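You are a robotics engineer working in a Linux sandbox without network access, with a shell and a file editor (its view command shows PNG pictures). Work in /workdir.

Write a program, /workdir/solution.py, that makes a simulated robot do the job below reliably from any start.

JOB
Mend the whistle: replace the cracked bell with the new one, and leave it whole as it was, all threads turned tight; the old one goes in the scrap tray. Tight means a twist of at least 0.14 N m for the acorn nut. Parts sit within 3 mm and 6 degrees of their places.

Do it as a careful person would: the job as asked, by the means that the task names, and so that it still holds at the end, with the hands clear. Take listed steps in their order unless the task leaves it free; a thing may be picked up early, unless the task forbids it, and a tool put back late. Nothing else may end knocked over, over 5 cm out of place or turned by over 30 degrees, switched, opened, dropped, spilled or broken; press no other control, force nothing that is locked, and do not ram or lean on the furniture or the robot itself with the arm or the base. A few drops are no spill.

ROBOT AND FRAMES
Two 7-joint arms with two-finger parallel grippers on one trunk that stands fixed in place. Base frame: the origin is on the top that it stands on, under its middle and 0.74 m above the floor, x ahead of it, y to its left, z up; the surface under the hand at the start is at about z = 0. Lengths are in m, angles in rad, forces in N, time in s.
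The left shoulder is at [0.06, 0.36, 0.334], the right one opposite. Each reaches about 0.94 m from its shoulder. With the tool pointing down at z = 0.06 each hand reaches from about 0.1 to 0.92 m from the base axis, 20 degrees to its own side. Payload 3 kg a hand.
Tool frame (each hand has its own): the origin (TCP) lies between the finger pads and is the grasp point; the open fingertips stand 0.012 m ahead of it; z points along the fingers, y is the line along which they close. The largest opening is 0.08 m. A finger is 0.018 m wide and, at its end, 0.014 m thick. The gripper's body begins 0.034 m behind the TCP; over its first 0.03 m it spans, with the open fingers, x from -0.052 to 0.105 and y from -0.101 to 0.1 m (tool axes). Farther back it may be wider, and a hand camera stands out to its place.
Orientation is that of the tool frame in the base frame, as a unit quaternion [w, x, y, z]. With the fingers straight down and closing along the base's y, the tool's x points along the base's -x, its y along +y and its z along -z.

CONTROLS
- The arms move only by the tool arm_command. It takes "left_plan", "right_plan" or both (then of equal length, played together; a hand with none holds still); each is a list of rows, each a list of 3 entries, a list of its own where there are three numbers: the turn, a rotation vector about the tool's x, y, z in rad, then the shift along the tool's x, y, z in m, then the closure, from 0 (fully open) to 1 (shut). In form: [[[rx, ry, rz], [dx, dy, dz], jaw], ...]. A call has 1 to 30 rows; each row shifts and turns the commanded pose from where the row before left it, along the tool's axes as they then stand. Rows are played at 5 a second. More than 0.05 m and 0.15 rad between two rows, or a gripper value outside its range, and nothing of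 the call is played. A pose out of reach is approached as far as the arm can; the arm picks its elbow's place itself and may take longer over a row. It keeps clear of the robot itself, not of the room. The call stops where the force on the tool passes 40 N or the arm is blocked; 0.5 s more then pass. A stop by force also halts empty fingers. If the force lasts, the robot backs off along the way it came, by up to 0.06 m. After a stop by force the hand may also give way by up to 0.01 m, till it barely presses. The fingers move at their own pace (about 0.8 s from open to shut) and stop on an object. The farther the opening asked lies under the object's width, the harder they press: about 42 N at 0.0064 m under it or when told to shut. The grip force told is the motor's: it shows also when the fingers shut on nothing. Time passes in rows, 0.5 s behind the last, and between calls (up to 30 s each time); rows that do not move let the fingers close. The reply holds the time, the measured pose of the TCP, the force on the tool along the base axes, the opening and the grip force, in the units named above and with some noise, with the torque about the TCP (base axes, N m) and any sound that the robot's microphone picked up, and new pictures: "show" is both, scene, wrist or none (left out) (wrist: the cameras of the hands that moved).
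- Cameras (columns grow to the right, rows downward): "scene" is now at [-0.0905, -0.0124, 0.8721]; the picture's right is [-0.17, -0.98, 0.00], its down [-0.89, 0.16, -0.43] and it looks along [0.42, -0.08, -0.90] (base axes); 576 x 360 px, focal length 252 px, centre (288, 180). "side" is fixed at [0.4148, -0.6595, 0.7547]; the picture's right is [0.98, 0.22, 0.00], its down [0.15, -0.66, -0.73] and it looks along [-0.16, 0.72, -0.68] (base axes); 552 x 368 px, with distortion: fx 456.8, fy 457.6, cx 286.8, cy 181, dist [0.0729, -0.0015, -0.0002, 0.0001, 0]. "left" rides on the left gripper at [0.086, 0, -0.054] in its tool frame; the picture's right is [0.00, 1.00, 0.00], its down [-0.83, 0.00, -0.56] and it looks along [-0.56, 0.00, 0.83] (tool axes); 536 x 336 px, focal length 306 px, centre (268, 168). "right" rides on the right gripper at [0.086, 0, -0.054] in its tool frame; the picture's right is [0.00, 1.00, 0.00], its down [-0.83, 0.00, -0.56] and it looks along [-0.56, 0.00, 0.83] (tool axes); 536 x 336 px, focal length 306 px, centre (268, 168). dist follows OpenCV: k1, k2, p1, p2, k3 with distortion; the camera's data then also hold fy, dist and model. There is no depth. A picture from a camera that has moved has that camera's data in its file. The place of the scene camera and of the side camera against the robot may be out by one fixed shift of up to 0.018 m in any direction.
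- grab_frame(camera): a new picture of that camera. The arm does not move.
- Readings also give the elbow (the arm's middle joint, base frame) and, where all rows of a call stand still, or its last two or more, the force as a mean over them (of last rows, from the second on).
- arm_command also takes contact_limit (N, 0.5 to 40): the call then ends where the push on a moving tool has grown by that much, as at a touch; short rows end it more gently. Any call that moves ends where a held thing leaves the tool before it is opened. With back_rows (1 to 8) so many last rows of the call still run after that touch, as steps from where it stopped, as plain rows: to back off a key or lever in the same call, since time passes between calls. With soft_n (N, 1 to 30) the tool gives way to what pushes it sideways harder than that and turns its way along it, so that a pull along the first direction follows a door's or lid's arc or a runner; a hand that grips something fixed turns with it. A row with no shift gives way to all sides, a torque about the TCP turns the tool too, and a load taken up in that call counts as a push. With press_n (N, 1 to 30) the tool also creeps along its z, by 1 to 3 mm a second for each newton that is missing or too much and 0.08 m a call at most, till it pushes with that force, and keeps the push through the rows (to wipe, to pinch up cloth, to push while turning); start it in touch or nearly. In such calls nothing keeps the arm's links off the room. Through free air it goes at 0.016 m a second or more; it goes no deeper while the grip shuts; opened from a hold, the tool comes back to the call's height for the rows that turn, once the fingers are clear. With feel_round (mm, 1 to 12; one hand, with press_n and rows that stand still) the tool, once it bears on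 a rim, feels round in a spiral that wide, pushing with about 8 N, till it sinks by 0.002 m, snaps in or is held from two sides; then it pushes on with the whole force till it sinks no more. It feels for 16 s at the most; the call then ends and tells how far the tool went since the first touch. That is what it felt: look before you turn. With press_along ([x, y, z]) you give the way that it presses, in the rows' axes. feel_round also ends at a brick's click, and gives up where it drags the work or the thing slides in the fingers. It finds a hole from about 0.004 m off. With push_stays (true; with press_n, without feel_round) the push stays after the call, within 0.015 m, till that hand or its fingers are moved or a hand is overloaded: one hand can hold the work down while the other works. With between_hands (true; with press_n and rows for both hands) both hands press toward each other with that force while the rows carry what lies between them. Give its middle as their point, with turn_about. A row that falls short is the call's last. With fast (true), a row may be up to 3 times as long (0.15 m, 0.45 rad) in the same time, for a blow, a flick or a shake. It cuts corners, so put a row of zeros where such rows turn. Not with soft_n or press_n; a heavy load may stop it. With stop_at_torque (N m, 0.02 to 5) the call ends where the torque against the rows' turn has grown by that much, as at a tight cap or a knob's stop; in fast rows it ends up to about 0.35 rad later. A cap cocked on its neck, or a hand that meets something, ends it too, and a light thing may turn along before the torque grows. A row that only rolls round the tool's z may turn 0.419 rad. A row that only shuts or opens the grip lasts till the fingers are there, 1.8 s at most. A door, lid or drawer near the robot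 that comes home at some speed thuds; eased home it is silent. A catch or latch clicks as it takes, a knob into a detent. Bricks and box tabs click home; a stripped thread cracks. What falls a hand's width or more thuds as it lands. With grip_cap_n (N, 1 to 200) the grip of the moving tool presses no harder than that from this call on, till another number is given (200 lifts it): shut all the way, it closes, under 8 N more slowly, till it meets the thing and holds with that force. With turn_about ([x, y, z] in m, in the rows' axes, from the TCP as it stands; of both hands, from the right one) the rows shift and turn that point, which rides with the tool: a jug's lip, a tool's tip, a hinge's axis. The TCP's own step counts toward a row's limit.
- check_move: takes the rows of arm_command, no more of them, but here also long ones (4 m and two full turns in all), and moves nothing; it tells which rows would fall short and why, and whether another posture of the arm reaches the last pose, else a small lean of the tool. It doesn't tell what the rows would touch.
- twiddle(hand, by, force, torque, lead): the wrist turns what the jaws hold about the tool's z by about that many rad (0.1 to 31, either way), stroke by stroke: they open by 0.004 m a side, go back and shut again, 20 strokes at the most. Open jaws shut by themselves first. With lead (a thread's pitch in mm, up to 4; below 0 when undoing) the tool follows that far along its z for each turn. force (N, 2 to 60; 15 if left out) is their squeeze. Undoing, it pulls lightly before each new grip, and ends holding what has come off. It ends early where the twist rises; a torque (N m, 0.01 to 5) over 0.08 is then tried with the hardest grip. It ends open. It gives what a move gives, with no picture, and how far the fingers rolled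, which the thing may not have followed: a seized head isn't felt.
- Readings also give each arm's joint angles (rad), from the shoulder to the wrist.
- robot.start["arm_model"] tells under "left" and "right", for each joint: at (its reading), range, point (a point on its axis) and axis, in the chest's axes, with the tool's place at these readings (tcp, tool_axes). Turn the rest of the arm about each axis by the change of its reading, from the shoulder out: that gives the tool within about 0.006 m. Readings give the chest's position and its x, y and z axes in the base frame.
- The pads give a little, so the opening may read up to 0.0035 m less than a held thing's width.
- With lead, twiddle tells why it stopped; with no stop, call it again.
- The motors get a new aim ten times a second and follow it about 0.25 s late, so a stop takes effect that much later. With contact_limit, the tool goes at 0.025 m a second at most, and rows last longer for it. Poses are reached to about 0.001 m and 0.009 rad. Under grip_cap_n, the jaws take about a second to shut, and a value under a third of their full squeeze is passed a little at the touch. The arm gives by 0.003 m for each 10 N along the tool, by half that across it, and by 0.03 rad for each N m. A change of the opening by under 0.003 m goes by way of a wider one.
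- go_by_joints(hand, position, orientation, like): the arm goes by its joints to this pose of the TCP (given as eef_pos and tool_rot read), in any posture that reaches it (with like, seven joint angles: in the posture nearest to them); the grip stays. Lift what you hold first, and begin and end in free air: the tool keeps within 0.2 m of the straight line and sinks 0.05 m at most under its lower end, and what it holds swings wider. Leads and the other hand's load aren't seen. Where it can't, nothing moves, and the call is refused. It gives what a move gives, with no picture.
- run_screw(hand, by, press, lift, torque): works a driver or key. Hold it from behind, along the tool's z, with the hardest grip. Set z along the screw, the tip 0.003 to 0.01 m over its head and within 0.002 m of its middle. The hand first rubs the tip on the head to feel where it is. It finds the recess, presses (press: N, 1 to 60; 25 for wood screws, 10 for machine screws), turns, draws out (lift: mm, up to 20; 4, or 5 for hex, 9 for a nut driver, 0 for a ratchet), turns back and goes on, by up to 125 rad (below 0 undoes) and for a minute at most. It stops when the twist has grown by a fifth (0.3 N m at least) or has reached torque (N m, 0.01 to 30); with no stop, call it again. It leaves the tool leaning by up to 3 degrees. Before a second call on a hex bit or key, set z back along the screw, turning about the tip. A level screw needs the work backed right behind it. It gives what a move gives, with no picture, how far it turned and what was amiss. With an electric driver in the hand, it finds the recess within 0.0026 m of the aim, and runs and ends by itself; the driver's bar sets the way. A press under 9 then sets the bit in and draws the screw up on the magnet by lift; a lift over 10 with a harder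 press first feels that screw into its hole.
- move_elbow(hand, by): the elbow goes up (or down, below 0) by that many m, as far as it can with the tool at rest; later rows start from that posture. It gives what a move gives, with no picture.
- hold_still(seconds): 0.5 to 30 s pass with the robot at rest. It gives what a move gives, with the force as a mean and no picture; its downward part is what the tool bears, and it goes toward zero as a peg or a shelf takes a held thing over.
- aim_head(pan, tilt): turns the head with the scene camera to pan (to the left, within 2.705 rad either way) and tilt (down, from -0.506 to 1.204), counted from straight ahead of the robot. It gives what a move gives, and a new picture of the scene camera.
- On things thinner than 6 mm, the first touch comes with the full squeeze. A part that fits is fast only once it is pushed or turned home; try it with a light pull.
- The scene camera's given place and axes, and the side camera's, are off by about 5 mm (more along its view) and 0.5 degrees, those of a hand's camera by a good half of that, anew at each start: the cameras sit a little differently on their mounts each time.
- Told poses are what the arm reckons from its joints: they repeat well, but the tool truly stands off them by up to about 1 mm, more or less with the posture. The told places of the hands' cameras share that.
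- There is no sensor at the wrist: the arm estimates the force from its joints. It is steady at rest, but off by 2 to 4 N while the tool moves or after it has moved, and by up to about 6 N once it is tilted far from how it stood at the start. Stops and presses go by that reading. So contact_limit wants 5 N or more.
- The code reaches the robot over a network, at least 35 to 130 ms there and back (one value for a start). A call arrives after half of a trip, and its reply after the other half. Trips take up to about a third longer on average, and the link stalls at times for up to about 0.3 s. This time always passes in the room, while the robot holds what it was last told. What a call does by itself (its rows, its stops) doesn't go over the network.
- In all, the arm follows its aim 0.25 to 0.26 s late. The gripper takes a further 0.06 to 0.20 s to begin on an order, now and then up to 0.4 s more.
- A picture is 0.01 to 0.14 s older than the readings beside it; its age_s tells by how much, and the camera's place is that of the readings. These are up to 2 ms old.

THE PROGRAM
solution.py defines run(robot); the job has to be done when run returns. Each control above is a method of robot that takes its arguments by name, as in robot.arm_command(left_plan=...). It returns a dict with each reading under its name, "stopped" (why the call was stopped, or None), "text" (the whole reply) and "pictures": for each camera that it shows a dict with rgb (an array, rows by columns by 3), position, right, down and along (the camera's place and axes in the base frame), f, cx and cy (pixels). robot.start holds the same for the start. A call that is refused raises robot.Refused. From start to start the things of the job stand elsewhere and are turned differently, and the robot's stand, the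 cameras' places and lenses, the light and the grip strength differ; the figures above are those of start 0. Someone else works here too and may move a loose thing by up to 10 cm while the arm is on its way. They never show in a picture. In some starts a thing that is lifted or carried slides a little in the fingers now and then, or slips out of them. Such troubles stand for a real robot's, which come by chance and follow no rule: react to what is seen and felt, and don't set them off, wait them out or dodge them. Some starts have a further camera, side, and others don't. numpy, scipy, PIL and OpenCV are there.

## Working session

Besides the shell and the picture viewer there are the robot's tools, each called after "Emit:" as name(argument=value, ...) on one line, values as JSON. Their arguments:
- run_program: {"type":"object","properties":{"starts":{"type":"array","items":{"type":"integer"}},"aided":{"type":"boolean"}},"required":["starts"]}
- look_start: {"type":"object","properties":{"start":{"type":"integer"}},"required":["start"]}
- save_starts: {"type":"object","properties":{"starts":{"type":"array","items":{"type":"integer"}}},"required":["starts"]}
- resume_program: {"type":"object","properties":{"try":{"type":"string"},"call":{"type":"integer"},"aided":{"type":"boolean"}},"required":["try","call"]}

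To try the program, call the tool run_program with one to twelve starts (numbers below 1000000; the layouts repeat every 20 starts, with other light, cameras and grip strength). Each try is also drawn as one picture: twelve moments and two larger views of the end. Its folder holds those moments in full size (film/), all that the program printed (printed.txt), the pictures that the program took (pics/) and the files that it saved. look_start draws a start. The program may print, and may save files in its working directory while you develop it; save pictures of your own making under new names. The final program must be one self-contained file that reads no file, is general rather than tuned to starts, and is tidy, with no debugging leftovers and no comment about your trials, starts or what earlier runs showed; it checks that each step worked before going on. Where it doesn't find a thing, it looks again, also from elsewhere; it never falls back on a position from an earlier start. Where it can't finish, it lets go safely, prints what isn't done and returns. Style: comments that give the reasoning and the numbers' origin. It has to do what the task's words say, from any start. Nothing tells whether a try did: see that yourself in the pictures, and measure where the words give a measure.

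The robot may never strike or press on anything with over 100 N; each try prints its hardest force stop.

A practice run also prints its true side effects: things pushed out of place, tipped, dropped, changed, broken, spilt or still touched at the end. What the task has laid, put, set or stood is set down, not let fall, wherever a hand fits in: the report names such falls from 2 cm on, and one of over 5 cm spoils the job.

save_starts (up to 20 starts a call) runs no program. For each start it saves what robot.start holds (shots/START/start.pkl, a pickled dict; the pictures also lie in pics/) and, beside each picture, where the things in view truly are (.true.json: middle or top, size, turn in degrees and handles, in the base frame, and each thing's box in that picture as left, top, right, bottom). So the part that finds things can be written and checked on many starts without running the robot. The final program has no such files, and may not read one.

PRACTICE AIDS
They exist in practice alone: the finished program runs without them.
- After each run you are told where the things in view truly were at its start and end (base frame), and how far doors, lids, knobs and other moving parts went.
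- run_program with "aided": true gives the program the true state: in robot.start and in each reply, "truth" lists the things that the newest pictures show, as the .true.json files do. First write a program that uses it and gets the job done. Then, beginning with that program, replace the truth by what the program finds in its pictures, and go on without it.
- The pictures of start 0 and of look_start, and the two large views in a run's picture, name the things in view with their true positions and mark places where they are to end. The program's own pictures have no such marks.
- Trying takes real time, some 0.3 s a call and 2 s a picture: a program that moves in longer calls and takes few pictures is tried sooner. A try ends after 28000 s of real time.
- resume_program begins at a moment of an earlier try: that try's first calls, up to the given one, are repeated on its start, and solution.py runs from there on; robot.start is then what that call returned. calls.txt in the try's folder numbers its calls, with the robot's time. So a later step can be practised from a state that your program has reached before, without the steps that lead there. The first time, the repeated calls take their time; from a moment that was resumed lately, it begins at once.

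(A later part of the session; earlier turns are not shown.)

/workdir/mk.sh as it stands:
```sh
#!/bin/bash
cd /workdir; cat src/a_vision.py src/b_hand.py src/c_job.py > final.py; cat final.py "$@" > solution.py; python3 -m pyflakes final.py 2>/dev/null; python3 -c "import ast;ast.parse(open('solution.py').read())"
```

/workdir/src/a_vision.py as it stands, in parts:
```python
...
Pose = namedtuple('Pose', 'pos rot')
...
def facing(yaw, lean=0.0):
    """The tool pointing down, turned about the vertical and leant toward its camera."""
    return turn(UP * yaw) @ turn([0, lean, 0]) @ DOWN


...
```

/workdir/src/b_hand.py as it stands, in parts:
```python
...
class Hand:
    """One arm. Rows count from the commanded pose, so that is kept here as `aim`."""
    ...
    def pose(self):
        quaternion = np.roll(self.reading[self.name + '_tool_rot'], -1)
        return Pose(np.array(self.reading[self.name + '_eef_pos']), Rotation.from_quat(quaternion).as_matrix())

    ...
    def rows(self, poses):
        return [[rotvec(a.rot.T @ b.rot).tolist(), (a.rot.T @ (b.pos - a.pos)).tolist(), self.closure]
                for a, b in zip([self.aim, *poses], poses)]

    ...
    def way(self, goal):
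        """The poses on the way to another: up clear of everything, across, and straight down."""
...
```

```bash
cd /workdir && cat dev/probe.py dev/x.py dev/ev.sh; cat /tmp/cfg.py; cat dev/sum.py; ls dev
```

```text
# ======== development probe (not part of the program)
import sys,pickle,traceback
np.set_printoptions(precision=1,suppress=True,linewidth=200)
_LOG=open('dbg.txt','w');_J=[None];_T={};_V=[];_R=[None];_Q=[0]
def _p(*a): print('%.0f'%(_R[0]['t'] if _R[0] else 0),*a,file=_LOG,flush=True)
_NAMES={id(BODY):'whistle body',id(COLLAR):'lock collar',id(NUT):'acorn nut',id(BELL):'bell',id(BOARD):'whistle board',id(TRAY):'scrap tray',id(LEAFLET):'leaflet'}
_fit=fit
def fit(views,model,pose,slack,*a,**k):
    r=_fit(views,model,pose,slack,*a,**k)
    if _Q[0]: return r
    f=sys._getframe(1);f=f.f_back if f.f_code.co_name=='locate' else f
    s,z=model[0];n=_NAMES[id(s)];c=r[0].pos+r[0].rot[:,2]*(z+s.height/2)+(np.array([0,-.001,0]) if s is BODY else 0)
    ts=[t for m,t in _T.items() if n in m];e=''
    if ts: t=min(ts,key=lambda t:np.linalg.norm(c-t['centre']));e='err %s tilt %.0f/%s'%((c-t['centre'])*1e3,np.degrees(tilt(r[0].rot)),t['tilt'])
    _p('   fit #%d'%(len(_V)-1),f.f_code.co_name,n,'q %.2f'%r[1],c*1e3,e);return r
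_follow=Hand.follow
def follow(s,poses,**o):
    try: return _follow(s,poses,**o)
    finally:
        r=_R[0]=s.reading;_T.update({t['name']:t for t in r.get('truth',[]) if 'centre' in t})
        snd=[l for l in r['text'].split('\n') if any(w in l.lower() for w in('sound','hear','thud','crack','click')) and 'truth' not in l and 'cracked bell' not in l]
        if r['stopped'] or snd: _p('   stop',s.pose.pos*1e3,(r['stopped'] or '')[:60],snd,'F',r[s.name+'_force'])
Hand.follow=follow
_look=Hand.look
def look(s):
    v=_look(s);_V.append(dict(tag=sys._getframe(1).f_code.co_name,hand=s.name,pic=s.reading['pictures'][s.name],truth=s.reading.get('truth'),pos=s.pose.pos,rot=s.pose.rot,width=s.opening,mount=v.mount));return v
Hand.look=look
def _trace(name):
    f=getattr(Job,name)
    def g(s,*a,**k):
        _p(name,*[x.name for x in a if isinstance(x,Part)],s.hand.name if s.hand else '')
        try: r=f(s,*a,**k)
        except Trouble as t: _p('  !',name,t);raise
        if name=='wind_back' and _T: _p('  rise %.2f'%(r*1e3),'rel',(_T['acorn nut']['yaw']-_T['whistle body']['yaw']+180)%360-180,'body',_T['whistle body']['yaw']+90,(s.whistle.pos-s.home)[:2]*1e3)
        if name in('take',): _p('  hold',s.hand.hold.pos*1e3,s.hand.opening,s.hand.reading[s.hand.name+'_finger_force'])
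        if name in('comes_free','catch_thread','inspect','has_followed'): _p('  ->',r,s.hand.reading[s.hand.name+'_force'])
        return r
    setattr(Job,name,g)
for _n in('survey','find','calibrate','check_stem','pick_from_stem','pick_loose','take','set_down','thread_on','catch_thread','comes_free','wind_back','tighten','unscrew','recover','let_go','inspect','has_followed','look_over','put_on','put_away','finish'): _trace(_n)
_plan=Job.plan
def plan(s,part,options):
    o=_plan(s,part,options);_p('  plan',sys._getframe(1).f_code.co_name,'cost %.1f'%o.cost,o.tool.pos*1e3,'yaw %.0f lean %.0f'%(np.degrees(yaw_of(o.tool.rot)),np.degrees(np.arcsin(o.tool.rot[2,0]))),'%.2f'%o.purpose[2] if o.purpose else '',len(o.later));return o
Job.plan=plan
_sl=Job.see_loose
def see_loose(s,views,part,poses,*a):
    _Q[0]=1;r=_sl(s,views,part,poses,*a);_Q[0]=0;c=part.middle(r[0]);t=_T.get(part.name)
    _p('   fit #%d'%(len(_V)-1),sys._getframe(1).f_code.co_name,part.name,'q %.2f'%r[1],c*1e3,'err %s tilt %.0f/%s'%((c-t['centre'])*1e3,np.degrees(tilt(r[0].rot)),t['tilt']) if t else '')
    _V[-1]['state']=dict(part=part.name,stack=[p.name for p in s.stack],lever=s.lever,**{k:getattr(s,k) and tuple(getattr(s,k)) for k in('whistle','board','tray','leaflet')},parts={p.name:p.pose and tuple(p.pose) for p in s.parts});return r
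Job.see_loose=see_loose
_screw=Hand.screw
def screw(s,axis,angle,*a,**k):
    r=_screw(s,axis,angle,*a,**k)
    e=rotvec(s.pose.rot.T@s.aim.rot);d=(s.pose.pos-s.aim.pos)*1e3
    if np.linalg.norm(e)>0.03 or np.linalg.norm(d)>2.2: _p('  short stroke',np.degrees(e),d,s.reading[s.name+'_joint angles'])
    return r
Hand.screw=screw;_TW=True
_run=run
def run(robot):
    try: _run(robot)
    except Exception: traceback.print_exc(file=sys.stdout)
    finally: pickle.dump(_V,open('log.pkl','wb'))

# ---- drop test: lets chosen parts fall once, tilted, somewhere on their way
import os
_DROP=dict(names=DROP_NAMES,tilt=DROP_TILT)
_rng=[None];_done=set()
def _drop(s,goal):
    h=s.hand;part=h.load
    if _rng[0] is None: _rng[0]=np.random.default_rng(int(abs(s.robot.start['left_eef_pos'][0]+s.robot.start['right_eef_pos'][1])*1e5))
    r=_rng[0]
    if part.name in _done or not any(n in part.name for n in _DROP['names']) or not h.holds_straight: return
    _done.add(part.name)
    a=h.aim.pos;k=r.uniform(0,1);p=a+(goal-a)*k
    lean=_DROP['tilt']*r.uniform(.7,1)
    h.travel(np.r_[p[:2],TRAVEL],facing(r.uniform(-1,1)+h.middle/2,lean))
    h.closure=0.0;part=h.load;h.load=None;h.follow([h.aim]);part.lose(h.pose.pos);_p('  ! test drop',part.name,(h.pose.pos-s.whistle.pos)*1e3,'%.2f'%lean)
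    raise Trouble('test drop of the '+part.name)
_sd=Job.set_down
def set_down(s):
    part=s.hand.load;_drop(s,s.tray.pos if part is s.old else s.places(part)[0][1]);return _sd(s)
Job.set_down=set_down
_to=Job.thread_on
def thread_on(s,part): _drop(s,s.whistle.pos);return _to(s,part)
Job.thread_on=thread_on
#!/bin/bash
# events of a run from time $2 on
grep -v "sightings\|plan inspect\|see_load\|see_whistle\|see_nut\|rise\|wind_back\|comes_free\|-> \| take \|resting\|let_go\|has_followed\|force on the tool changed\|check_stem\|see_on_stem\|pick_from\|pick_loose [aln]\|measure\|see_frame" /workdir/runs/$1/dbg.txt | sed 's/   */ /g' | cut -c1-125 | awk -v t=${2:-0} '$1>=t' | head -${3:-40}
DROP_NAMES=['nut'];DROP_TILT=0.8
import sys,glob,re,numpy as np,collections
# summary of a batch: events, then the lowest qualities and largest errors by kind of fit
Q=collections.defaultdict(list)
for f in sorted(glob.glob(f'/workdir/runs/{sys.argv[1]}_*/dbg.txt')):
    L=open(f).read().split('\n');n=f.split('/')[-2];r=[l for l in L if ' rise ' in l]
    print(n,'grip',next((l.split()[-1] for l in L if ' hold ' in l),''),'left' if any('calibrate left' in l for l in L) else '','short',sum('short stroke' in l for l in L),'|',' ; '.join(' '.join(l.split()[2:7:2]) for l in r[-5:]),r[-1][r[-1].index('['):] if r else '')
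    for l in L:
        if '  ! ' in l and 'recover' not in l or ('stop' in l and "[] F" not in l and 'stopped ' not in l) : print('    ',l[:130])
        m=re.match(r'\d+ +fit #(\d+) (\w+) (.*) q (\S+) \[.*?\] err \[(.*)\]',l)
        if m:
            e=np.array(m[5].split(),float);Q[m[2],m[3]].append((float(m[4]),np.hypot(*e[:2]),e[2],n[4:]+'#'+m[1]))
if len(sys.argv)>2:
  for k,v in sorted(Q.items()):
    good=sorted(x for x in v if x[1]<3);bad=sorted((x for x in v if x[1]>=3),reverse=True)
    print(*k,len(good),'low',[(x[0],x[3]) for x in good[:2]],'maxerr',max([(round(float(x[1]),1),x[3]) for x in good],default=''),'| off',[(x[0],int(x[1]),x[3]) for x in bad[:2]])
aided.py
base.py
ev.sh
inh.py
log.py
mc.py
probe.py
prof.py
prof2.py
sub.py
sum.py
surv.py
touch.py
touch2.py
vw.py
x.py
```

```bash
cd /workdir && echo "DROP_NAMES=['nut'];DROP_TILT=0.8" > /tmp/cfg.py; ./mk.sh dev/probe.py /tmp/cfg.py dev/x.py; wc -l solution.py
```

```text
1613 solution.py
```

Emit:
run_program(starts=[1,4,7,12], aided=true)

```text
start 1: the program ran to its end; ended at 8382 s after 4342 calls; force stops 0; side effects: none; picture: runs/039_start1/film.png
truly, at the start (base frame, m): new bell middle [0.323, 0.314, 0.036], turned 28.0 degrees; lock collar middle [0.36, 0.12, 0.147], turned -90.0 degrees; acorn nut middle [0.36, 0.12, 0.167], turned -90.0 degrees; cracked bell middle [0.36, 0.12, 0.116], turned -90.0 degrees; scrap tray top [0.35, -0.03, 0.013], turned 90.0 degrees; leaflet middle [0.587, 0.097, 0.133], turned -94.0 degrees; scrap tray middle [0.35, -0.03, 0.023], turned -90.0 degrees; whistle body middle [0.36, 0.119, 0.085], turned -90.0 degrees; whistle board middle [0.35, 0.12, 0.005], turned -90.0 degrees
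truly, at the end (base frame, m): new bell middle [0.366, 0.143, 0.116], turned 107.0 degrees; lock collar middle [0.366, 0.142, 0.147], turned -42.0 degrees; acorn nut middle [0.366, 0.143, 0.167], turned -69.0 degrees; cracked bell middle [0.35, -0.031, 0.04], turned -60.0 degrees; scrap tray top [0.351, -0.029, 0.013], turned 90.0 degrees
Trouble: test drop of the acorn nut.
Trouble: the acorn nut was not found.
Trouble: the acorn nut was not found.
Trouble: the acorn nut was not found.
Trouble: the acorn nut was not found.
Trouble: the acorn nut was not found.
Trouble: the acorn nut was not found.
Trouble: the right hand stopped 16 mm short of its aim.
Trouble: the right hand stopped 1 mm short of its aim.
Trouble: the lock collar is not where it was.
Trouble: the lock collar was not found.
Trouble: the lock collar was not found.
Trouble: the new bell is not where it was.
Trouble: the lock collar is not where it was.
Trouble: the lock collar was not found.
Trouble: the lock collar was not found.
Trouble: the lock collar was not found.
Trouble: the lock collar was not found.
Trouble: the lock collar was not found.
Trouble: the lock collar was not found.
Trouble: the lock collar was not found.
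Trouble: the lock collar was not found.
Not done: the lock collar is not fitted; the acorn nut is not fitted.

start 4: the program ran to its end; ended at 1560 s after 974 calls; force stops 0; side effects: none; picture: runs/039_start4/film.png
truly, at the start (base frame, m): new bell middle [0.369, 0.185, 0.036], turned -175.0 degrees; lock collar middle [0.36, 0.02, 0.147], turned -90.0 degrees; acorn nut middle [0.36, 0.02, 0.167], turned -90.0 degrees; cracked bell middle [0.36, 0.02, 0.116], turned -90.0 degrees; scrap tray top [0.35, -0.13, 0.013], turned 90.0 degrees; leaflet middle [0.58, 0.047, 0.133], turned -94.0 degrees; scrap tray middle [0.35, -0.13, 0.023], turned -90.0 degrees; whistle body middle [0.36, 0.019, 0.085], turned -90.0 degrees; whistle board middle [0.35, 0.02, 0.005], turned -90.0 degrees
truly, at the end (base frame, m): new bell middle [0.363, 0.031, 0.116], turned -135.0 degrees; lock collar middle [0.363, 0.031, 0.147], turned -151.0 degrees; acorn nut middle [0.363, 0.031, 0.167], turned 114.0 degrees; cracked bell middle [0.349, -0.13, 0.04], turned -113.0 degrees; scrap tray top [0.35, -0.129, 0.013], turned 90.0 degrees
Trouble: test drop of the acorn nut.
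Trouble: the acorn nut is not where it was.
Trouble: the lock collar is not where it was.
The whistle is mended.

start 7: the program ran to its end; ended at 2216 s after 1321 calls; force stops 0; side effects: none; picture: runs/039_start7/film.png
truly, at the start (base frame, m): new bell middle [0.312, 0.233, 0.036], turned -141.0 degrees; lock collar middle [0.26, 0.07, 0.147], turned -90.0 degrees; acorn nut middle [0.26, 0.07, 0.167], turned -90.0 degrees; cracked bell middle [0.26, 0.07, 0.116], turned -90.0 degrees; scrap tray top [0.25, -0.08, 0.013], turned 90.0 degrees; leaflet middle [0.465, -0.009, 0.133], turned -90.0 degrees; whistle body middle [0.26, 0.069, 0.085], turned -90.0 degrees; scrap tray middle [0.25, -0.08, 0.023], turned -90.0 degrees
truly, at the end (base frame, m): new bell middle [0.259, 0.072, 0.116], turned -164.0 degrees; lock collar middle [0.26, 0.072, 0.148], turned 123.0 degrees; acorn nut middle [0.173, 0.054, 0.024], turned 166.0 degrees; cracked bell middle [0.249, -0.08, 0.04], turned -111.0 degrees; scrap tray top [0.25, -0.08, 0.013], turned 90.0 degrees
Trouble: test drop of the acorn nut.
Trouble: the left hand has no way to handle the acorn nut there.
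Trouble: the acorn nut was not found.
Trouble: the acorn nut was not found.
Trouble: the acorn nut was not found.
Trouble: the left hand stopped 71 mm short of its aim.
Trouble: the left hand has no way to handle the acorn nut there.
Trouble: the right hand stopped 120 mm short of its aim.
Trouble: the left hand stopped 60 mm short of its aim.
Trouble: the right hand stopped 120 mm short of its aim.
Trouble: the left hand stopped 61 mm short of its aim.
Trouble: the right hand stopped 120 mm short of its aim.
Trouble: the left hand stopped 61 mm short of its aim.
Trouble: the right hand stopped 121 mm short of its aim.
Trouble: the left hand stopped 62 mm short of its aim.
Not done: the acorn nut is not fitted; the acorn nut is not tightened.

start 12: the program ran to its end; ended at 1177 s after 833 calls; force stops 0; side effects: none; picture: runs/039_start12/film.png
truly, at the start (base frame, m): new bell middle [0.341, 0.152, 0.036], turned 153.0 degrees; lock collar middle [0.26, 0.02, 0.147], turned -90.0 degrees; acorn nut middle [0.26, 0.02, 0.167], turned -90.0 degrees; cracked bell middle [0.26, 0.02, 0.116], turned -90.0 degrees; scrap tray top [0.25, -0.13, 0.013], turned 90.0 degrees; leaflet middle [0.511, -0.028, 0.133], turned -89.0 degrees; scrap tray middle [0.25, -0.13, 0.023], turned -90.0 degrees; whistle body middle [0.26, 0.019, 0.085], turned -90.0 degrees
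truly, at the end (base frame, m): new bell middle [0.262, 0.02, 0.116], turned 171.0 degrees; lock collar middle [0.262, 0.02, 0.147], turned -71.0 degrees; acorn nut middle [0.262, 0.02, 0.167], turned -42.0 degrees; cracked bell middle [0.251, -0.127, 0.04], turned -111.0 degrees; scrap tray top [0.251, -0.13, 0.013], turned 90.0 degrees
Trouble: test drop of the acorn nut.
Trouble: the right hand stopped 79 mm short of its aim.
The whistle is mended.
```

```bash
cd /workdir && dev/ev.sh 039_start1 100 400 | grep -v "inspect\|lookouts" | head -120
```

```text
114 hold [ 7. 0. -5.9] 0.0416 20.7
115 set_down right
115 plan set_down cost 5.6 [333.2 254.9 29.6] yaw -0 lean -38 1.57 1
154 calibrate left
182 fit #16 calibrate whistle body q 0.68 [360.4 119.8 84.2] err [ 0.4 0.8 -0.8] tilt 0/0
203 put_away new bell left
206 plan pick_loose cost 4.5 [330.2 255.9 30.1] yaw 0 lean -6 0
210 plan pick_loose cost 4.5 [330.5 255.8 29. ] yaw 0 lean -6 0
230 hold [-43.3 -0. 3.4] 0.0416 19.2
232 set_down left
232 plan set_down cost 1.0 [363.5 267.2 54.8] yaw 46 lean 75 0.15 0
289 put_away acorn nut left
318 unscrew right
324 hold [-0.2 0.5 13.2] 0.0211 32.2
338 hold [-0.4 0.5 12.8] 0.0209 32.2
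351 hold [-0. 0.6 13.4] 0.0209 32.2
364 hold [ 0.1 0.6 13.2] 0.0211 32.3
377 hold [-0. 0.6 12.5] 0.0212 32.3
391 hold [-1.2 0.5 12.8] 0.0211 31.7
403 hold [-0.3 0.2 12.7] 0.0207 32.3
416 hold [ 0.1 0.6 12.9] 0.0209 32.6
430 hold [ 0.2 0.5 13.4] 0.0211 32.2
442 hold [-0.1 0.4 13.2] 0.0211 32.1
456 hold [-0.4 0.5 13.7] 0.0212 31.6
488 hold [-1. 0.4 13.4] 0.0211 31.7
519 hold [-0.7 0.5 12.6] 0.0209 31.8
538 ! test drop acorn nut [ -4.3 -2.4 235.5] 0.68
538 ! put_away test drop of the acorn nut
538 recover right
544 find acorn nut right
936 ! find the acorn nut was not found
936 recover right
948 find acorn nut right
1366 ! find the acorn nut was not found
1366 recover right
1378 find acorn nut right
1770 ! find the acorn nut was not found
1770 recover right
1781 find acorn nut right
2215 ! find the acorn nut was not found
2215 recover left
2227 find acorn nut left
2577 ! find the acorn nut was not found
2577 recover left
2587 find acorn nut left
2908 ! find the acorn nut was not found
2908 recover left
2918 find acorn nut left
2975 put_away acorn nut right
2978 plan pick_loose cost 3.8 [173. 55.3 15.8] yaw 19 lean 29 0
2984 plan pick_loose cost 3.8 [173.3 55.5 15.8] yaw 19 lean 29 0
3008 hold [9.9 0. 8. ] 0.0212 20.6
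3009 set_down right
3009 plan set_down cost 1.5 [361.7 273.6 78.8] yaw -0 lean -59 0.30 0
3026 ! set_down the right hand stopped 16 mm short of its aim
3026 ! put_away the right hand stopped 16 mm short of its aim
3026 recover right
3034 set_down right
3034 plan set_down cost 6.5 [278.6 74. 25.3] yaw 160 lean 14 1.57 1
3101 put_away acorn nut left
3115 plan pick_loose cost 3.5 [276.6 79.9 24.1] yaw 169 lean 57 0
3128 plan pick_loose cost 4.6 [275.4 79.8 23.5] yaw -11 lean -11 0
3156 hold [-13. 0. 3.7] 0.0211 18.9
3158 set_down right
3158 plan set_down cost 3.4 [270.8 76.8 30.3] yaw 160 lean 64 0.50 0
3171 ! set_down the right hand stopped 1 mm short of its aim
3171 ! put_away the right hand stopped 1 mm short of its aim
3171 recover right
3176 set_down right
3176 plan set_down cost 3.4 [271. 121.8 30.3] yaw 160 lean 64 0.50 0
3237 put_away lock collar left
3273 hold [-0.4 0.7 12.7] 0.0232 20.9
3279 set_down right
3279 plan set_down cost 1.0 [426.1 313.8 22. ] yaw 23 lean -0 0.00 0
3301 fit #240 set_down lock collar q 0.72 [427. 313.5 13.5] err [ 0. 1.5 -0.5] tilt 0/0
3301 put_away cracked bell right
3319 hold [ 0.4 0.8 43.1] 0.0416 21.7
3327 set_down right
3327 plan set_down cost 0.0 [350. -30.7 56.1] yaw 23 lean -0 0.00 0
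3349 fit #246 set_down cracked bell q 0.76 [348.6 -30.2 40. ] err [-0.4 0.8 0. ] tilt 0/0
3349 put_on new bell right
3360 plan pick_loose cost 0.0 [367.8 273.6 52. ] yaw -23 lean 0 0
3368 plan pick_loose cost 0.0 [367.8 274.5 52. ] yaw -23 lean 0 0
3386 hold [ 0. 1.3 43.1] 0.0418 21.4
3387 thread_on new bell left
3409 put_on lock collar left
3410 plan pick_loose cost 0.0 [427. 313.5 22. ] yaw -23 lean 0 0
3414 plan pick_loose cost 0.0 [427.7 313.1 22. ] yaw -23 lean 0 0
3434 hold [-0.4 1.4 13. ] 0.0232 20.4
3435 thread_on lock collar left
3455 put_on acorn nut left
3465 plan pick_loose cost 0.3 [269.4 123.2 22.2] yaw 23 lean 0 0
3478 plan pick_loose cost 0.2 [268.3 122.8 22.2] yaw -34 lean 0 0
3501 hold [-0.4 0.8 12.9] 0.0211 18.7
3502 thread_on acorn nut right
3518 catch_thread right
3526 tighten right
3692 short stroke [-0. -0.1 -0.1] [-0.8 -2. 0.5] [2.178, 0.775, -1.25, 2.093, 0.918, 0.991, 1.124]
3696 short stroke [0.4 0.1 0.8] [-2.4 2. 0.4] [1.977, 0.517, -0.99, 2.117, 0.611, 0.819, -0.506]
3732 put_away lock collar right
3735 plan pick_loose cost 2.9 [367.3 123.2 155.4] yaw 172 lean 0 0
3742 ! pick_loose the lock collar is not where it was
3742 ! put_away the lock collar is not where it was
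3742 recover right
3747 find lock collar right
3971 ! find the lock collar was not found
3971 recover right
3985 find lock collar right
4359 ! find the lock collar was not found
4359 recover right
4373 find lock collar right
4380 put_away new bell right
4383 plan pick_loose cost 1.9 [362.8 123.9 155.3] yaw 11 lean 0 0
4388 ! pick_loose the new bell is not where it was
4388 ! put_away the new bell is not where it was
4388 recover right
4393 find new bell right
4412 put_away acorn nut left
4421 unscrew left
4430 hold [-0.7 -0.4 12.9] 0.0211 31.4
```

View /workdir/runs/039_start1/film.png

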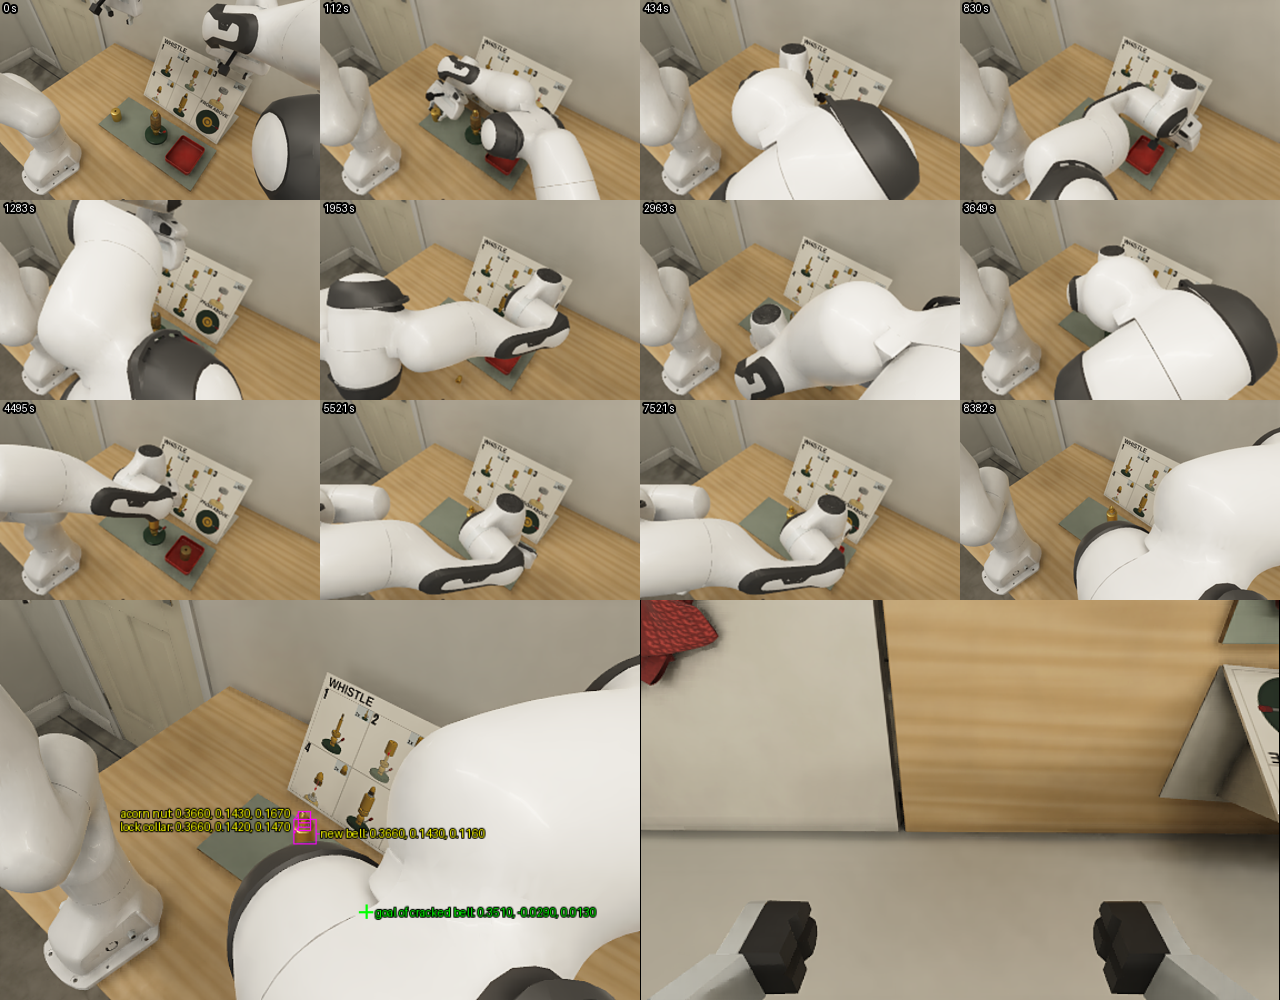

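```bash
cd /workdir && head -40 runs/039_start1/dbg.txt | sed 's/   */ /g' | cut -c1-150; echo; awk '$1>=3526 && $1<=3735' runs/039_start1/dbg.txt | grep "rise\|short\|stop\|whistle body" | sed 's/   */ /g' | cut -c1-150
```

```text
0 survey 
10 fit #0 find_whistle whistle body q 0.65 [358.6 116.8 84.2] err [-1.4 -2.2 -0.8] tilt 0/0
10 calibrate right
14 fit #1 see_whistle whistle body q 0.71 [357.7 118.2 84.2] err [-2.3 -0.8 -0.8] tilt 0/0
30 fit #4 calibrate whistle body q 0.72 [359.5 119.9 84.2] err [-0.5 0.9 -0.8] tilt 0/0
34 fit #5 see_frame whistle board q 0.87 [350.5 119.9 9. ] err [ 0.5 -0.1 4. ] tilt 0/0
34 fit #5 see_frame scrap tray q 0.92 [349.3 -30.1 37. ] err [-0.7 -0.1 14. ] tilt 0/0
34 fit #5 see_frame leaflet q 0.76 [588.3 92. 133. ] err [ 1.3 -5. 0. ] tilt 0/0
34 find new bell right
43 fit #6 sightings new bell q 0.84 [324.4 314.1 36. ] err [ 1.4 0.1 -0. ] tilt 0/0
43 fit #6 sightings new bell q 0.40 [275.8 316.9 29.3] err [-47.2 2.9 -6.7] tilt 90/0
43 fit #6 sightings new bell q 0.42 [323.3 322.3 36. ] err [ 0.3 8.3 -0. ] tilt 0/0
43 fit #6 sightings new bell q 0.42 [386.9 5.5 34. ] err [ 63.9 -308.5 -2. ] tilt 89/0
43 fit #6 sightings new bell q 0.48 [309.3 -0.3 32.7] err [ -13.7 -314.3 -3.3] tilt 93/0
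43 fit #6 sightings new bell q 0.35 [474.9 -92.2 19.8] err [ 151.9 -406.2 -16.2] tilt 92/0
43 fit #6 sightings new bell q 0.51 [371.3 326.5 30.1] err [48.3 12.5 -5.9] tilt 91/0
43 fit #6 sightings new bell q 0.37 [306.9 -54.1 40. ] err [ -16.1 -368.1 4. ] tilt 0/0
43 fit #6 sightings new bell q 0.22 [530.9 351. 20.7] err [207.9 37. -15.3] tilt 90/0
43 fit #6 sightings new bell q 0.32 [475.5 259.5 21.7] err [152.5 -54.5 -14.3] tilt 89/0
43 inspect new bell right
58 plan inspect cost 1.5 [324.4 314.1 130. ] yaw -6 lean 0 0
68 plan inspect cost 1.5 [324.4 314.1 130. ] yaw 97 lean 0 0
78 fit #8 inspect new bell q 0.84 [322.5 314.7 33.8] err [-0.5 0.7 -2.2] tilt 180/0
78 -> True [1.8, -1.1, -0.9]
78 put_away new bell right
78 pick_loose new bell right
81 plan pick_loose cost 6.4 [322.4 314.7 49.8] yaw -23 lean 52 0
90 fit #9 measure new bell q 0.87 [323. 314.9 32.6] err [ 0. 0.9 -3.4] tilt 180/0
90 plan pick_loose cost 6.4 [323. 315. 48.6] yaw -11 lean 52 0
106 fit #10 measure new bell q 0.86 [323.3 314.8 31.2] err [ 0.3 0.8 -4.8] tilt 180/0
110 fit #11 measure new bell q 0.84 [323.4 314.7 30.9] err [ 0.4 0.7 -5.1] tilt 180/0
112 take new bell right
114 hold [ 7. 0. -5.9] 0.0416 20.7
115 set_down right
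115 plan set_down cost 5.6 [333.2 254.9 29.6] yaw -0 lean -38 1.57 1
139 stop [332.6 255. 30. ] stopped in row 8 (right hand): the force on the tool changed [] F [-0.9, -3.3, -1.2]
139 let_go right
140 has_followed new bell right
140 fit #12 has_followed bell q 0.72 [349.5 255.6 31.2] err [4.5 0.6 1.2] tilt 87/90
140 -> False [-1.0, -3.3, -1.2]

3535 fit #266 see_whistle whistle body q 0.73 [360.9 123.3 84.2] err [-1.1 0.3 -0.8] tilt 0/0
3537 rise 6.84 rel -102.0 body 4.0 [1.3 3.4]
3547 fit #267 see_whistle whistle body q 0.76 [360.9 123. 84.2] err [-1.1 0. -0.8] tilt 0/0
3549 rise 6.16 rel 85.0 body 4.0 [1.3 3.1]
3559 fit #268 see_whistle whistle body q 0.74 [360.8 123.4 84.2] err [-1.2 0.4 -0.8] tilt 0/0
3561 rise 5.70 rel -77.0 body 4.0 [1.2 3.5]
3570 fit #269 see_whistle whistle body q 0.75 [360.8 123.1 84.2] err [-1.2 0.1 -0.8] tilt 0/0
3573 rise 4.97 rel 114.0 body 4.0 [1.2 3.2]
3582 fit #270 see_whistle whistle body q 0.75 [360.7 123. 84.2] err [-0.3 1. -0.8] tilt 0/0
3585 rise 4.37 rel -56.0 body 3.0 [1.2 3.1]
3594 fit #271 see_whistle whistle body q 0.76 [360.6 123. 84.2] err [-0.4 1. -0.8] tilt 0/0
3597 rise 3.80 rel 137.0 body 3.0 [1.1 3.1]
3606 fit #272 see_whistle whistle body q 0.77 [360.7 122.8 84.2] err [-0.3 0.8 -0.8] tilt 0/0
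3608 rise 3.09 rel -31.0 body 3.0 [1.1 2.9]
3618 fit #273 see_whistle whistle body q 0.74 [360.5 122.9 84.2] err [-0.5 0.9 -0.8] tilt 0/0
3620 rise 2.46 rel 164.0 body 3.0 [0.9 3. ]
3630 fit #274 see_whistle whistle body q 0.72 [360.2 123. 84.2] err [-0.8 1. -0.8] tilt 0/0
3631 rise 1.92 rel -8.0 body 3.0 [0.7 3.1]
3641 fit #275 see_whistle whistle body q 0.76 [360.2 122.8 84.2] err [-0.8 0.8 -0.8] tilt 0/0
3642 rise 1.41 rel -167.0 body 3.0 [0.7 2.9]
3651 fit #276 see_whistle whistle body q 0.73 [360.4 122.8 84.2] err [-0.6 0.8 -0.8] tilt 0/0
3653 rise 0.82 rel 29.0 body 3.0 [0.8 2.9]
3663 fit #277 see_whistle whistle body q 0.73 [360.2 122.6 84.2] err [-0.8 0.6 -0.8] tilt 0/0
3665 rise 0.22 rel -143.0 body 3.0 [0.6 2.7]
3674 fit #278 see_whistle whistle body q 0.72 [360.1 122.6 84.2] err [-0.9 0.6 -0.8] tilt 0/0
3676 rise 0.08 rel 125.0 body 3.0 [0.6 2.8]
3686 fit #279 see_whistle whistle body q 0.74 [359.8 122.4 84.2] err [-1.2 0.4 -0.8] tilt 0/0
3687 rise 0.04 rel 122.0 body 3.0 [0.3 2.5]
3692 short stroke [-0. -0.1 -0.1] [-0.8 -2. 0.5] [2.178, 0.775, -1.25, 2.093, 0.918, 0.991, 1.124]
3696 short stroke [0.4 0.1 0.8] [-2.4 2. 0.4] [1.977, 0.517, -0.99, 2.117, 0.611, 0.819, -0.506]
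3697 fit #280 see_whistle whistle body q 0.43 [348.6 123.1 84.2] err [ 0.6 1.1 -0.8] tilt 0/1
3699 rise 0.39 rel 122.0 body -19.0 [-10.8 3.2]
3708 fit #281 see_whistle whistle body q 0.75 [347.3 123.8 84.2] err [ 0.3 0.8 -0.8] tilt 0/0
3710 rise -0.12 rel 115.0 body -19.0 [-12.1 4. ]
3718 fit #282 see_whistle whistle body q 0.73 [347.5 123.9 84.2] err [ 0.5 0.9 -0.8] tilt 0/0
3720 rise -0.04 rel 113.0 body -19.0 [-12. 4.1]
3728 fit #283 see_whistle whistle body q 0.78 [346.9 123.5 84.2] err [-0.1 0.5 -0.8] tilt 0/0
3731 rise -0.03 rel 108.0 body -20.0 [-12.5 3.6]
```

```bash
cd /workdir && awk '$1>=544 && $1<=940' runs/039_start1/dbg.txt | grep -v "plan inspect" | awk '!/sightings/ || $8>0.4' | sed 's/   */ /g' | cut -c1-150 | head -70; cat dev/vw.py
```

```text
544 find acorn nut right
554 check_stem acorn nut left
566 fit #52 see_whistle whistle body q 0.80 [362.8 122.7 84.2] err [ 0.8 0.7 -0.8] tilt 0/0
566 fit #52 see_on_stem acorn nut q 0.29 [362.9 123.7 164.6] err [187.9 68.7 154.6] tilt 0/104
566 fit #52 see_on_stem acorn nut q 0.48 [357. 122.7 168.3] err [182. 67.7 158.3] tilt 12/104
571 fit #53 sightings acorn nut q 0.75 [175.1 55.4 9.4] err [ 0.1 0.4 -0.6] tilt 103/104
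571 fit #53 sightings acorn nut q 0.49 [366.2 266.5 71.8] err [191.2 211.5 61.8] tilt 103/104
571 fit #53 sightings acorn nut q 0.61 [360. 271.8 71.2] err [185. 216.8 61.2] tilt 105/104
571 fit #53 sightings acorn nut q 0.45 [406.5 7.1 22. ] err [231.5 -47.9 12. ] tilt 104/104
571 fit #53 sightings acorn nut q 0.63 [374.2 82.3 30.8] err [199.2 27.3 20.8] tilt 104/104
571 fit #53 sightings acorn nut q 0.46 [407.6 -73.6 28. ] err [ 232.6 -128.6 18. ] tilt 0/104
571 fit #53 sightings acorn nut q 0.41 [ 438.3 -100.8 24. ] err [ 263.3 -155.8 14. ] tilt 0/104
571 fit #53 sightings acorn nut q 0.41 [439.3 342.2 24. ] err [264.3 287.2 14. ] tilt 0/104
571 fit #53 sightings acorn nut q 0.52 [483.9 -91.7 17.7] err [ 308.9 -146.7 7.7] tilt 103/104
571 inspect acorn nut left
600 ! inspect the right hand has no way to handle the acorn nut there
600 inspect acorn nut right
631 fit #56 inspect acorn nut q 0.36 [375.5 82.7 41.6] err [200.5 27.7 31.6] tilt 37/104
631 -> False [0.0, 0.5, 0.8]
631 inspect acorn nut left
654 fit #58 inspect acorn nut q 0.25 [361.5 264.8 72.6] err [186.5 209.8 62.6] tilt 124/104
654 -> False [-1.1, 1.8, -1.0]
659 fit #59 sightings acorn nut q 0.80 [174.3 54.8 8.7] err [-0.7 -0.2 -1.3] tilt 104/104
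659 fit #59 sightings acorn nut q 0.59 [432.2 -82.1 18.5] err [ 257.2 -137.1 8.5] tilt 103/104
659 fit #59 sightings acorn nut q 0.50 [374.8 275.5 72.1] err [199.8 220.5 62.1] tilt 104/104
659 fit #59 sightings acorn nut q 0.49 [268.4 -56.1 18.3] err [ 93.4 -111.1 8.3] tilt 103/104
659 fit #59 sightings acorn nut q 0.52 [268.4 -26. 18.2] err [ 93.4 -81. 8.2] tilt 104/104
659 fit #59 sightings acorn nut q 0.48 [267.5 -78.2 18.3] err [ 92.5 -133.2 8.3] tilt 104/104
659 fit #59 sightings acorn nut q 0.54 [268.3 -3.9 18.2] err [ 93.3 -58.9 8.2] tilt 104/104
659 fit #59 sightings acorn nut q 0.50 [405.4 2.2 22.8] err [230.4 -52.8 12.8] tilt 103/104
659 fit #59 sightings acorn nut q 0.48 [432.5 -96.4 17.4] err [ 257.5 -151.4 7.4] tilt 103/104
659 inspect acorn nut left
701 fit #61 inspect acorn nut q 0.17 [440.1 -85.5 24. ] err [ 265.1 -140.5 14. ] tilt 0/104
701 -> False [1.4, -2.0, -0.3]
701 inspect acorn nut right
724 fit #63 inspect acorn nut q 0.19 [274.1 0.9 24. ] err [ 99.1 -54.1 14. ] tilt 0/104
724 -> False [0.2, -1.2, -0.9]
731 fit #64 sightings acorn nut q 0.81 [175.4 55.6 9.5] err [ 0.4 0.6 -0.5] tilt 104/104
731 fit #64 sightings acorn nut q 0.55 [361.6 96.5 32.1] err [186.6 41.5 22.1] tilt 104/104
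731 fit #64 sightings acorn nut q 0.58 [361.9 260.9 71.8] err [186.9 205.9 61.8] tilt 104/104
731 fit #64 sightings acorn nut q 0.56 [372.5 271.2 73.1] err [197.5 216.2 63.1] tilt 102/104
731 fit #64 sightings acorn nut q 0.49 [439.8 333.6 24. ] err [264.8 278.6 14. ] tilt 0/104
731 fit #64 sightings acorn nut q 0.71 [513. 243.7 19.8] err [338. 188.7 9.8] tilt 104/104
731 fit #64 sightings acorn nut q 0.51 [268.4 14. 18.4] err [ 93.4 -41. 8.4] tilt 104/104
731 fit #64 sightings acorn nut q 0.51 [466. 10. 9.4] err [291. -45. -0.6] tilt 103/104
731 fit #64 sightings acorn nut q 0.56 [390.6 140.3 31.4] err [215.6 85.3 21.4] tilt 104/104
731 inspect acorn nut right
771 fit #66 inspect acorn nut q 0.40 [508. 243.5 26.3] err [333. 188.5 16.3] tilt 60/104
771 -> False [-0.2, 0.2, -0.9]
777 fit #67 sightings acorn nut q 0.63 [367.4 266.1 72. ] err [192.4 211.1 62. ] tilt 103/104
777 fit #67 sightings acorn nut q 0.62 [356. 83.3 31.6] err [181. 28.3 21.6] tilt 104/104
777 fit #67 sightings acorn nut q 0.47 [400.1 9.5 21.9] err [225.1 -45.5 11.9] tilt 103/104
777 fit #67 sightings acorn nut q 0.57 [399.9 -78.9 23.4] err [ 224.9 -133.9 13.4] tilt 102/104
777 fit #67 sightings acorn nut q 0.52 [464.8 -17.6 9.5] err [289.8 -72.6 -0.5] tilt 103/104
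777 fit #67 sightings acorn nut q 0.48 [463.6 -77.9 9.6] err [ 288.6 -132.9 -0.4] tilt 103/104
777 fit #67 sightings acorn nut q 0.51 [464.2 -45.1 9.3] err [ 289.2 -100.1 -0.7] tilt 103/104
777 inspect acorn nut left
807 fit #69 inspect acorn nut q 0.00 [364. 86.3 37.5] err [189. 31.3 27.5] tilt 0/104
807 -> False [-0.9, 0.7, -2.0]
807 inspect acorn nut left
842 fit #71 inspect acorn nut q 0.28 [403.3 -82.4 52. ] err [ 228.3 -137.4 42. ] tilt 0/104
842 -> False [1.8, -1.1, -0.8]
849 fit #72 sightings acorn nut q 0.77 [174.2 55.2 9.2] err [-0.8 0.2 -0.8] tilt 104/104
849 fit #72 sightings acorn nut q 0.51 [369.7 263.6 78. ] err [194.7 208.6 68. ] tilt 0/104
849 fit #72 sightings acorn nut q 0.66 [378.5 82.6 31. ] err [203.5 27.6 21. ] tilt 104/104
849 fit #72 sightings acorn nut q 0.51 [357.6 272.7 78. ] err [182.6 217.7 68. ] tilt 0/104
849 fit #72 sightings acorn nut q 0.53 [400.9 7.3 22.7] err [225.9 -47.7 12.7] tilt 103/104
849 fit #72 sightings acorn nut q 0.64 [484.3 -80.5 18.7] err [ 309.3 -135.5 8.7] tilt 103/104
849 fit #72 sightings acorn nut q 0.41 [ 262.9 -105.6 18.6] err [ 87.9 -160.6 8.6] tilt 103/104
849 fit #72 sightings acorn nut q 0.55 [363. 277.9 72.3] err [188. 222.9 62.3] tilt 103/104
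import sys;sys.path[:0]=['/workdir/dev','/workdir']
import glob,pickle,cv2,numpy as np
from final import *
np.set_printoptions(precision=2,suppress=True,linewidth=200)
def load(d): return pickle.load(open(sorted(glob.glob(f'/workdir/runs/*{d}/log.pkl'))[-1],'rb'))
def view(e,m=None): return View(e['pic'],Pose(e['pos'],e['rot']),e['width'],e['mount'] if m is None else m)
def draw(e,things=(),box=None,sc=3):
    v=view(e);x0,y0,x1,y1=box or (0,0,536,336)
    im=cv2.resize(e['pic']['rgb'][y0:y1,x0:x1,::-1].copy(),None,fx=sc,fy=sc,interpolation=cv2.INTER_CUBIC if sc>1 else cv2.INTER_AREA)
    for k,(m,p) in enumerate(things):
        for q in v.project(v.outline(m,p,[t for j,t in enumerate(things) if j!=k])[0]): cv2.circle(im,tuple(np.round(((q-[x0,y0]+0.5)*sc-0.5)*16).astype(int)),12,(255,0,255) if k==0 else (255,255,0),-1,cv2.LINE_AA,4)
    return im
def sheet(ims,cols=4,out='/tmp/a.png'):
    h=max(i.shape[0] for i in ims);w=max(i.shape[1] for i in ims);ims=[np.pad(i,((0,h-i.shape[0]+2),(0,w-i.shape[1]+2),(0,0))) for i in ims]
    while len(ims)%cols: ims.append(ims[0]*0)
    cv2.imwrite(out,np.vstack([np.hstack(ims[i:i+cols]) for i in range(0,len(ims),cols)]))
def truth(e): return {t['name']:t for t in e['truth'] if 'centre' in t}
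if __name__=='__main__':
    L=load(sys.argv[1]);sc=float(sys.argv[2]);ims=[]
    for k in sys.argv[3:]:
        im=draw(L[int(k)],sc=sc);cv2.putText(im,'#%s %s'%(k,L[int(k)]['tag']),(3,12),0,.45,(0,255,255),1);ims.append(im)
    sheet(ims,min(len(ims),max(1,int(1700/536/sc))))
def mkjob(e,hand=None):
    import final
    class R:
        start={h+k:v for h in('left','right') for k,v in(('_tool_rot',[0,0,1,0]),('_eef_pos',[.5,0,.3]),('_grip_width',.021))}
    j=Job(R());s=e['state'];j.hand=j.hands[(hand or e['hand'])=='left']
    for k in('whistle','board','tray','leaflet'): setattr(j,k,s[k] and Pose(*s[k]))
    j.lever=s['lever'];N={p.name:p for p in j.parts};j.stack=[N[n] for n in s['stack']]
    for n,p in s['parts'].items(): N[n].pose=p and Pose(*p)
    return j
```

```bash
cd /workdir && dev/ev.sh 039_start7 200 200 | grep -v "hold\|^[0-9]* inspect\|fit #" | sed -n 2,60p; echo; dev/ev.sh 039_start12 200 200 | grep -v "hold\|^[0-9]* inspect\|fit #" | sed -n 2,22p
```

```text
326 ! test drop acorn nut [ 15. 25.8 235.1] 0.78
326 ! put_away test drop of the acorn nut
326 recover right
331 find acorn nut right
341 calibrate left
427 put_away acorn nut right
430 plan pick_loose cost 10.8 [279.1 225.6 24.1] yaw 17 lean -17 0
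436 plan pick_loose cost 10.8 [279.1 225.8 24.1] yaw 18 lean -17 0
459 set_down right
459 plan set_down cost 6.5 [176.1 39.7 25.1] yaw -23 lean -0 1.57 1
508 ! inspect the left hand has no way to handle the acorn nut there
508 ! set_down the left hand has no way to handle the acorn nut there
508 ! put_away the left hand has no way to handle the acorn nut there
508 recover left
514 find acorn nut left
529 ! inspect the left hand has no way to handle the acorn nut there
881 ! find the acorn nut was not found
881 recover right
893 find acorn nut right
924 ! inspect the left hand has no way to handle the acorn nut there
936 ! inspect the right hand has no way to handle the acorn nut there
1026 ! inspect the left hand has no way to handle the acorn nut there
1175 ! find the acorn nut was not found
1175 recover right
1189 find acorn nut right
1226 ! inspect the left hand has no way to handle the acorn nut there
1318 ! inspect the right hand has no way to handle the acorn nut there
1378 ! inspect the left hand has no way to handle the acorn nut there
1503 ! find the acorn nut was not found
1503 recover left
1517 find acorn nut left
1560 put_away acorn nut left
1562 plan pick_loose cost 4.3 [175. 41.8 24.8] yaw -102 lean 46 0
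1570 plan pick_loose cost 4.4 [175. 42.1 24.8] yaw -102 lean 46 0
1596 set_down left
1596 plan set_down cost 1.6 [312.3 238.6 77.5] yaw -92 lean -59 0.00 0
1608 ! set_down the left hand stopped 71 mm short of its aim
1608 ! put_away the left hand stopped 71 mm short of its aim
1608 recover left
1613 set_down left
1613 plan set_down cost 2.3 [316. 237.3 78.2] yaw -138 lean -50 0.15 0
1674 put_away acorn nut right
1678 plan pick_loose cost 0.6 [311.9 235. 76.2] yaw 23 lean 0 0
1684 plan pick_loose cost 0.6 [312.1 235.2 76.2] yaw 23 lean 0 0
1705 set_down right
1705 plan set_down cost 1.5 [173.6 53.9 22. ] yaw 23 lean 0 0.00 0
1730 put_away lock collar right
1768 set_down left
1768 plan set_down cost 1.4 [309.6 160.8 22. ] yaw -138 lean 0 0.00 0
1794 put_away cracked bell left
1823 set_down left
1823 plan set_down cost 0.0 [250. -79.5 56.7] yaw -23 lean 0 0.00 0
1846 put_on new bell left
1860 plan pick_loose cost 0.6 [312.1 233.7 52. ] yaw 23 lean 0 0
1873 plan pick_loose cost 0.6 [311.7 234.1 52. ] yaw 23 lean 0 0
1892 thread_on new bell right
1907 stop [259.8 71.8 132. ] stopped in row 29 (right hand): the force on the tool change [] F [0.4, -1.1, 0.8]
1914 put_on lock collar right
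1928 plan pick_loose cost 0.1 [311.5 160.5 22. ] yaw 11 lean 0 0

334 ! test drop acorn nut [ -0.3 6.8 235.4] 0.60
334 ! put_away test drop of the acorn nut
334 recover right
340 find acorn nut right
349 calibrate left
436 put_away acorn nut right
439 plan pick_loose cost 5.6 [224.9 194.5 24.8] yaw 102 lean 29 0
442 plan pick_loose cost 5.6 [224.8 194.7 24.8] yaw 103 lean 29 0
468 set_down right
468 plan set_down cost 2.4 [335.2 152. 79.2] yaw -0 lean -59 0.30 0
487 ! set_down the right hand stopped 79 mm short of its aim
487 ! put_away the right hand stopped 79 mm short of its aim
487 recover right
493 set_down right
493 plan set_down cost 6.2 [248.3 122.4 25.6] yaw 46 lean 14 1.57 1
540 put_away acorn nut right
556 plan pick_loose cost 4.7 [249.8 128.2 24.8] yaw -136 lean -29 0
567 plan pick_loose cost 4.8 [248.4 126.8 25. ] yaw 45 lean 40 0
597 set_down left
597 plan set_down cost 1.3 [341.8 158.9 77.9] yaw -92 lean -55 0.15 0
653 put_away acorn nut left
```

```bash
cd /workdir && python3 dev/vw.py 039_start1 1.4 7 8
```

```text
(no output)
```

View /tmp/a.png

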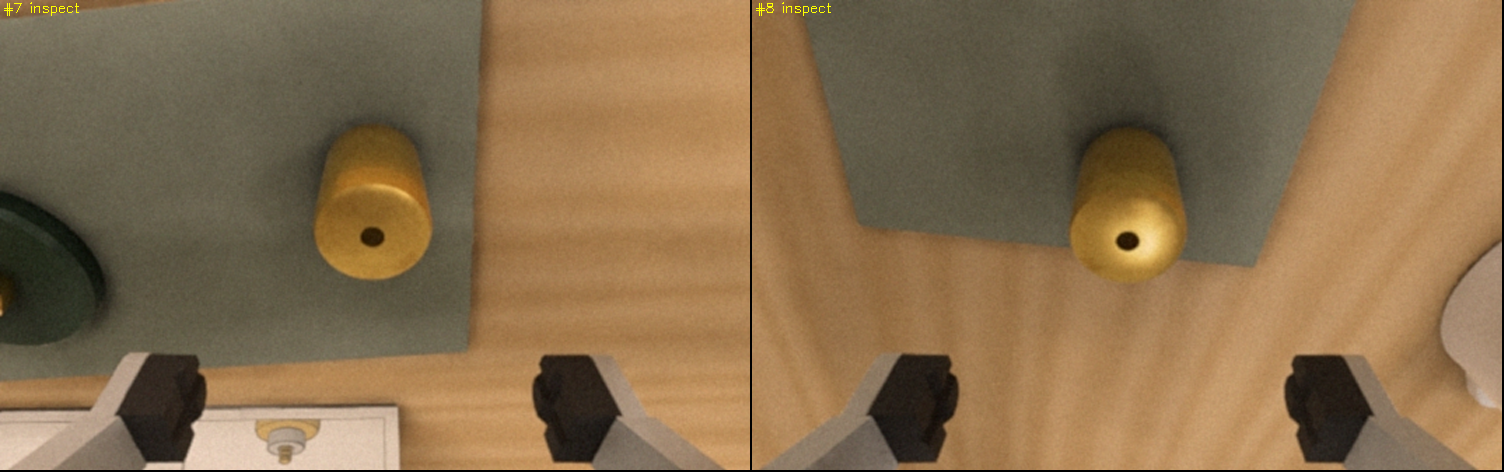

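```bash
cd /workdir && awk '{print}' runs/039_start7/calls.txt | awk 'NR<3' | cut -c1-200; grep -n "" runs/039_start7/calls.txt | awk -F'[ :]+' '{print}' | grep -v arm_command | awk 'NR>8 && NR<30' | cut -c1-140
```

```text
1 1.4 s arm_command
2 4.5 s arm_command
290:290 377.0 s check_move
296:296 400.1 s go_by_joints
298:298 401.0 s check_move
303:303 416.9 s check_move
309:309 430.9 s check_move
314:314 437.1 s check_move
327:327 462.3 s check_move
328:328 462.3 s check_move
343:343 497.5 s go_by_joints
345:345 498.3 s check_move
351:351 508.4 s check_move
352:352 508.4 s check_move
353:353 508.5 s check_move
354:354 508.5 s check_move
355:355 508.6 s check_move
356:356 508.6 s check_move
357:357 508.7 s check_move
358:358 508.8 s check_move
359:359 508.8 s check_move
360:360 508.9 s check_move
361:361 508.9 s check_move
```

```bash
cd /workdir && cat > /tmp/t1.py <<'E'

def run(robot):
    np.set_printoptions(precision=2,suppress=True,linewidth=200)
    h=Hand(robot,'left');r=robot.start
    print(h.pose.pos,np.degrees(h.yaw),r['left_joint angles'],r['right_joint angles'],r['left_elbow'],r['right_elbow'])
    for yaw in (-2.4,-1.2,-0.7,0.1,0.7):
      for z in (0.13,0.245):
        w=h.way(Pose(np.array([0.176,0.04,z]),facing(yaw)))
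        print(yaw,z,len(w),robot.check_move(left_plan=h.rows(w))['text'][:330].replace('\n',' | '))
    for s in ('left','right'): print(s,[(j['range']) for j in r['arm_model'][s]['joints']] if 'arm_model' in r else '')
E
./mk.sh /tmp/t1.py
```

```text
(no output)
```

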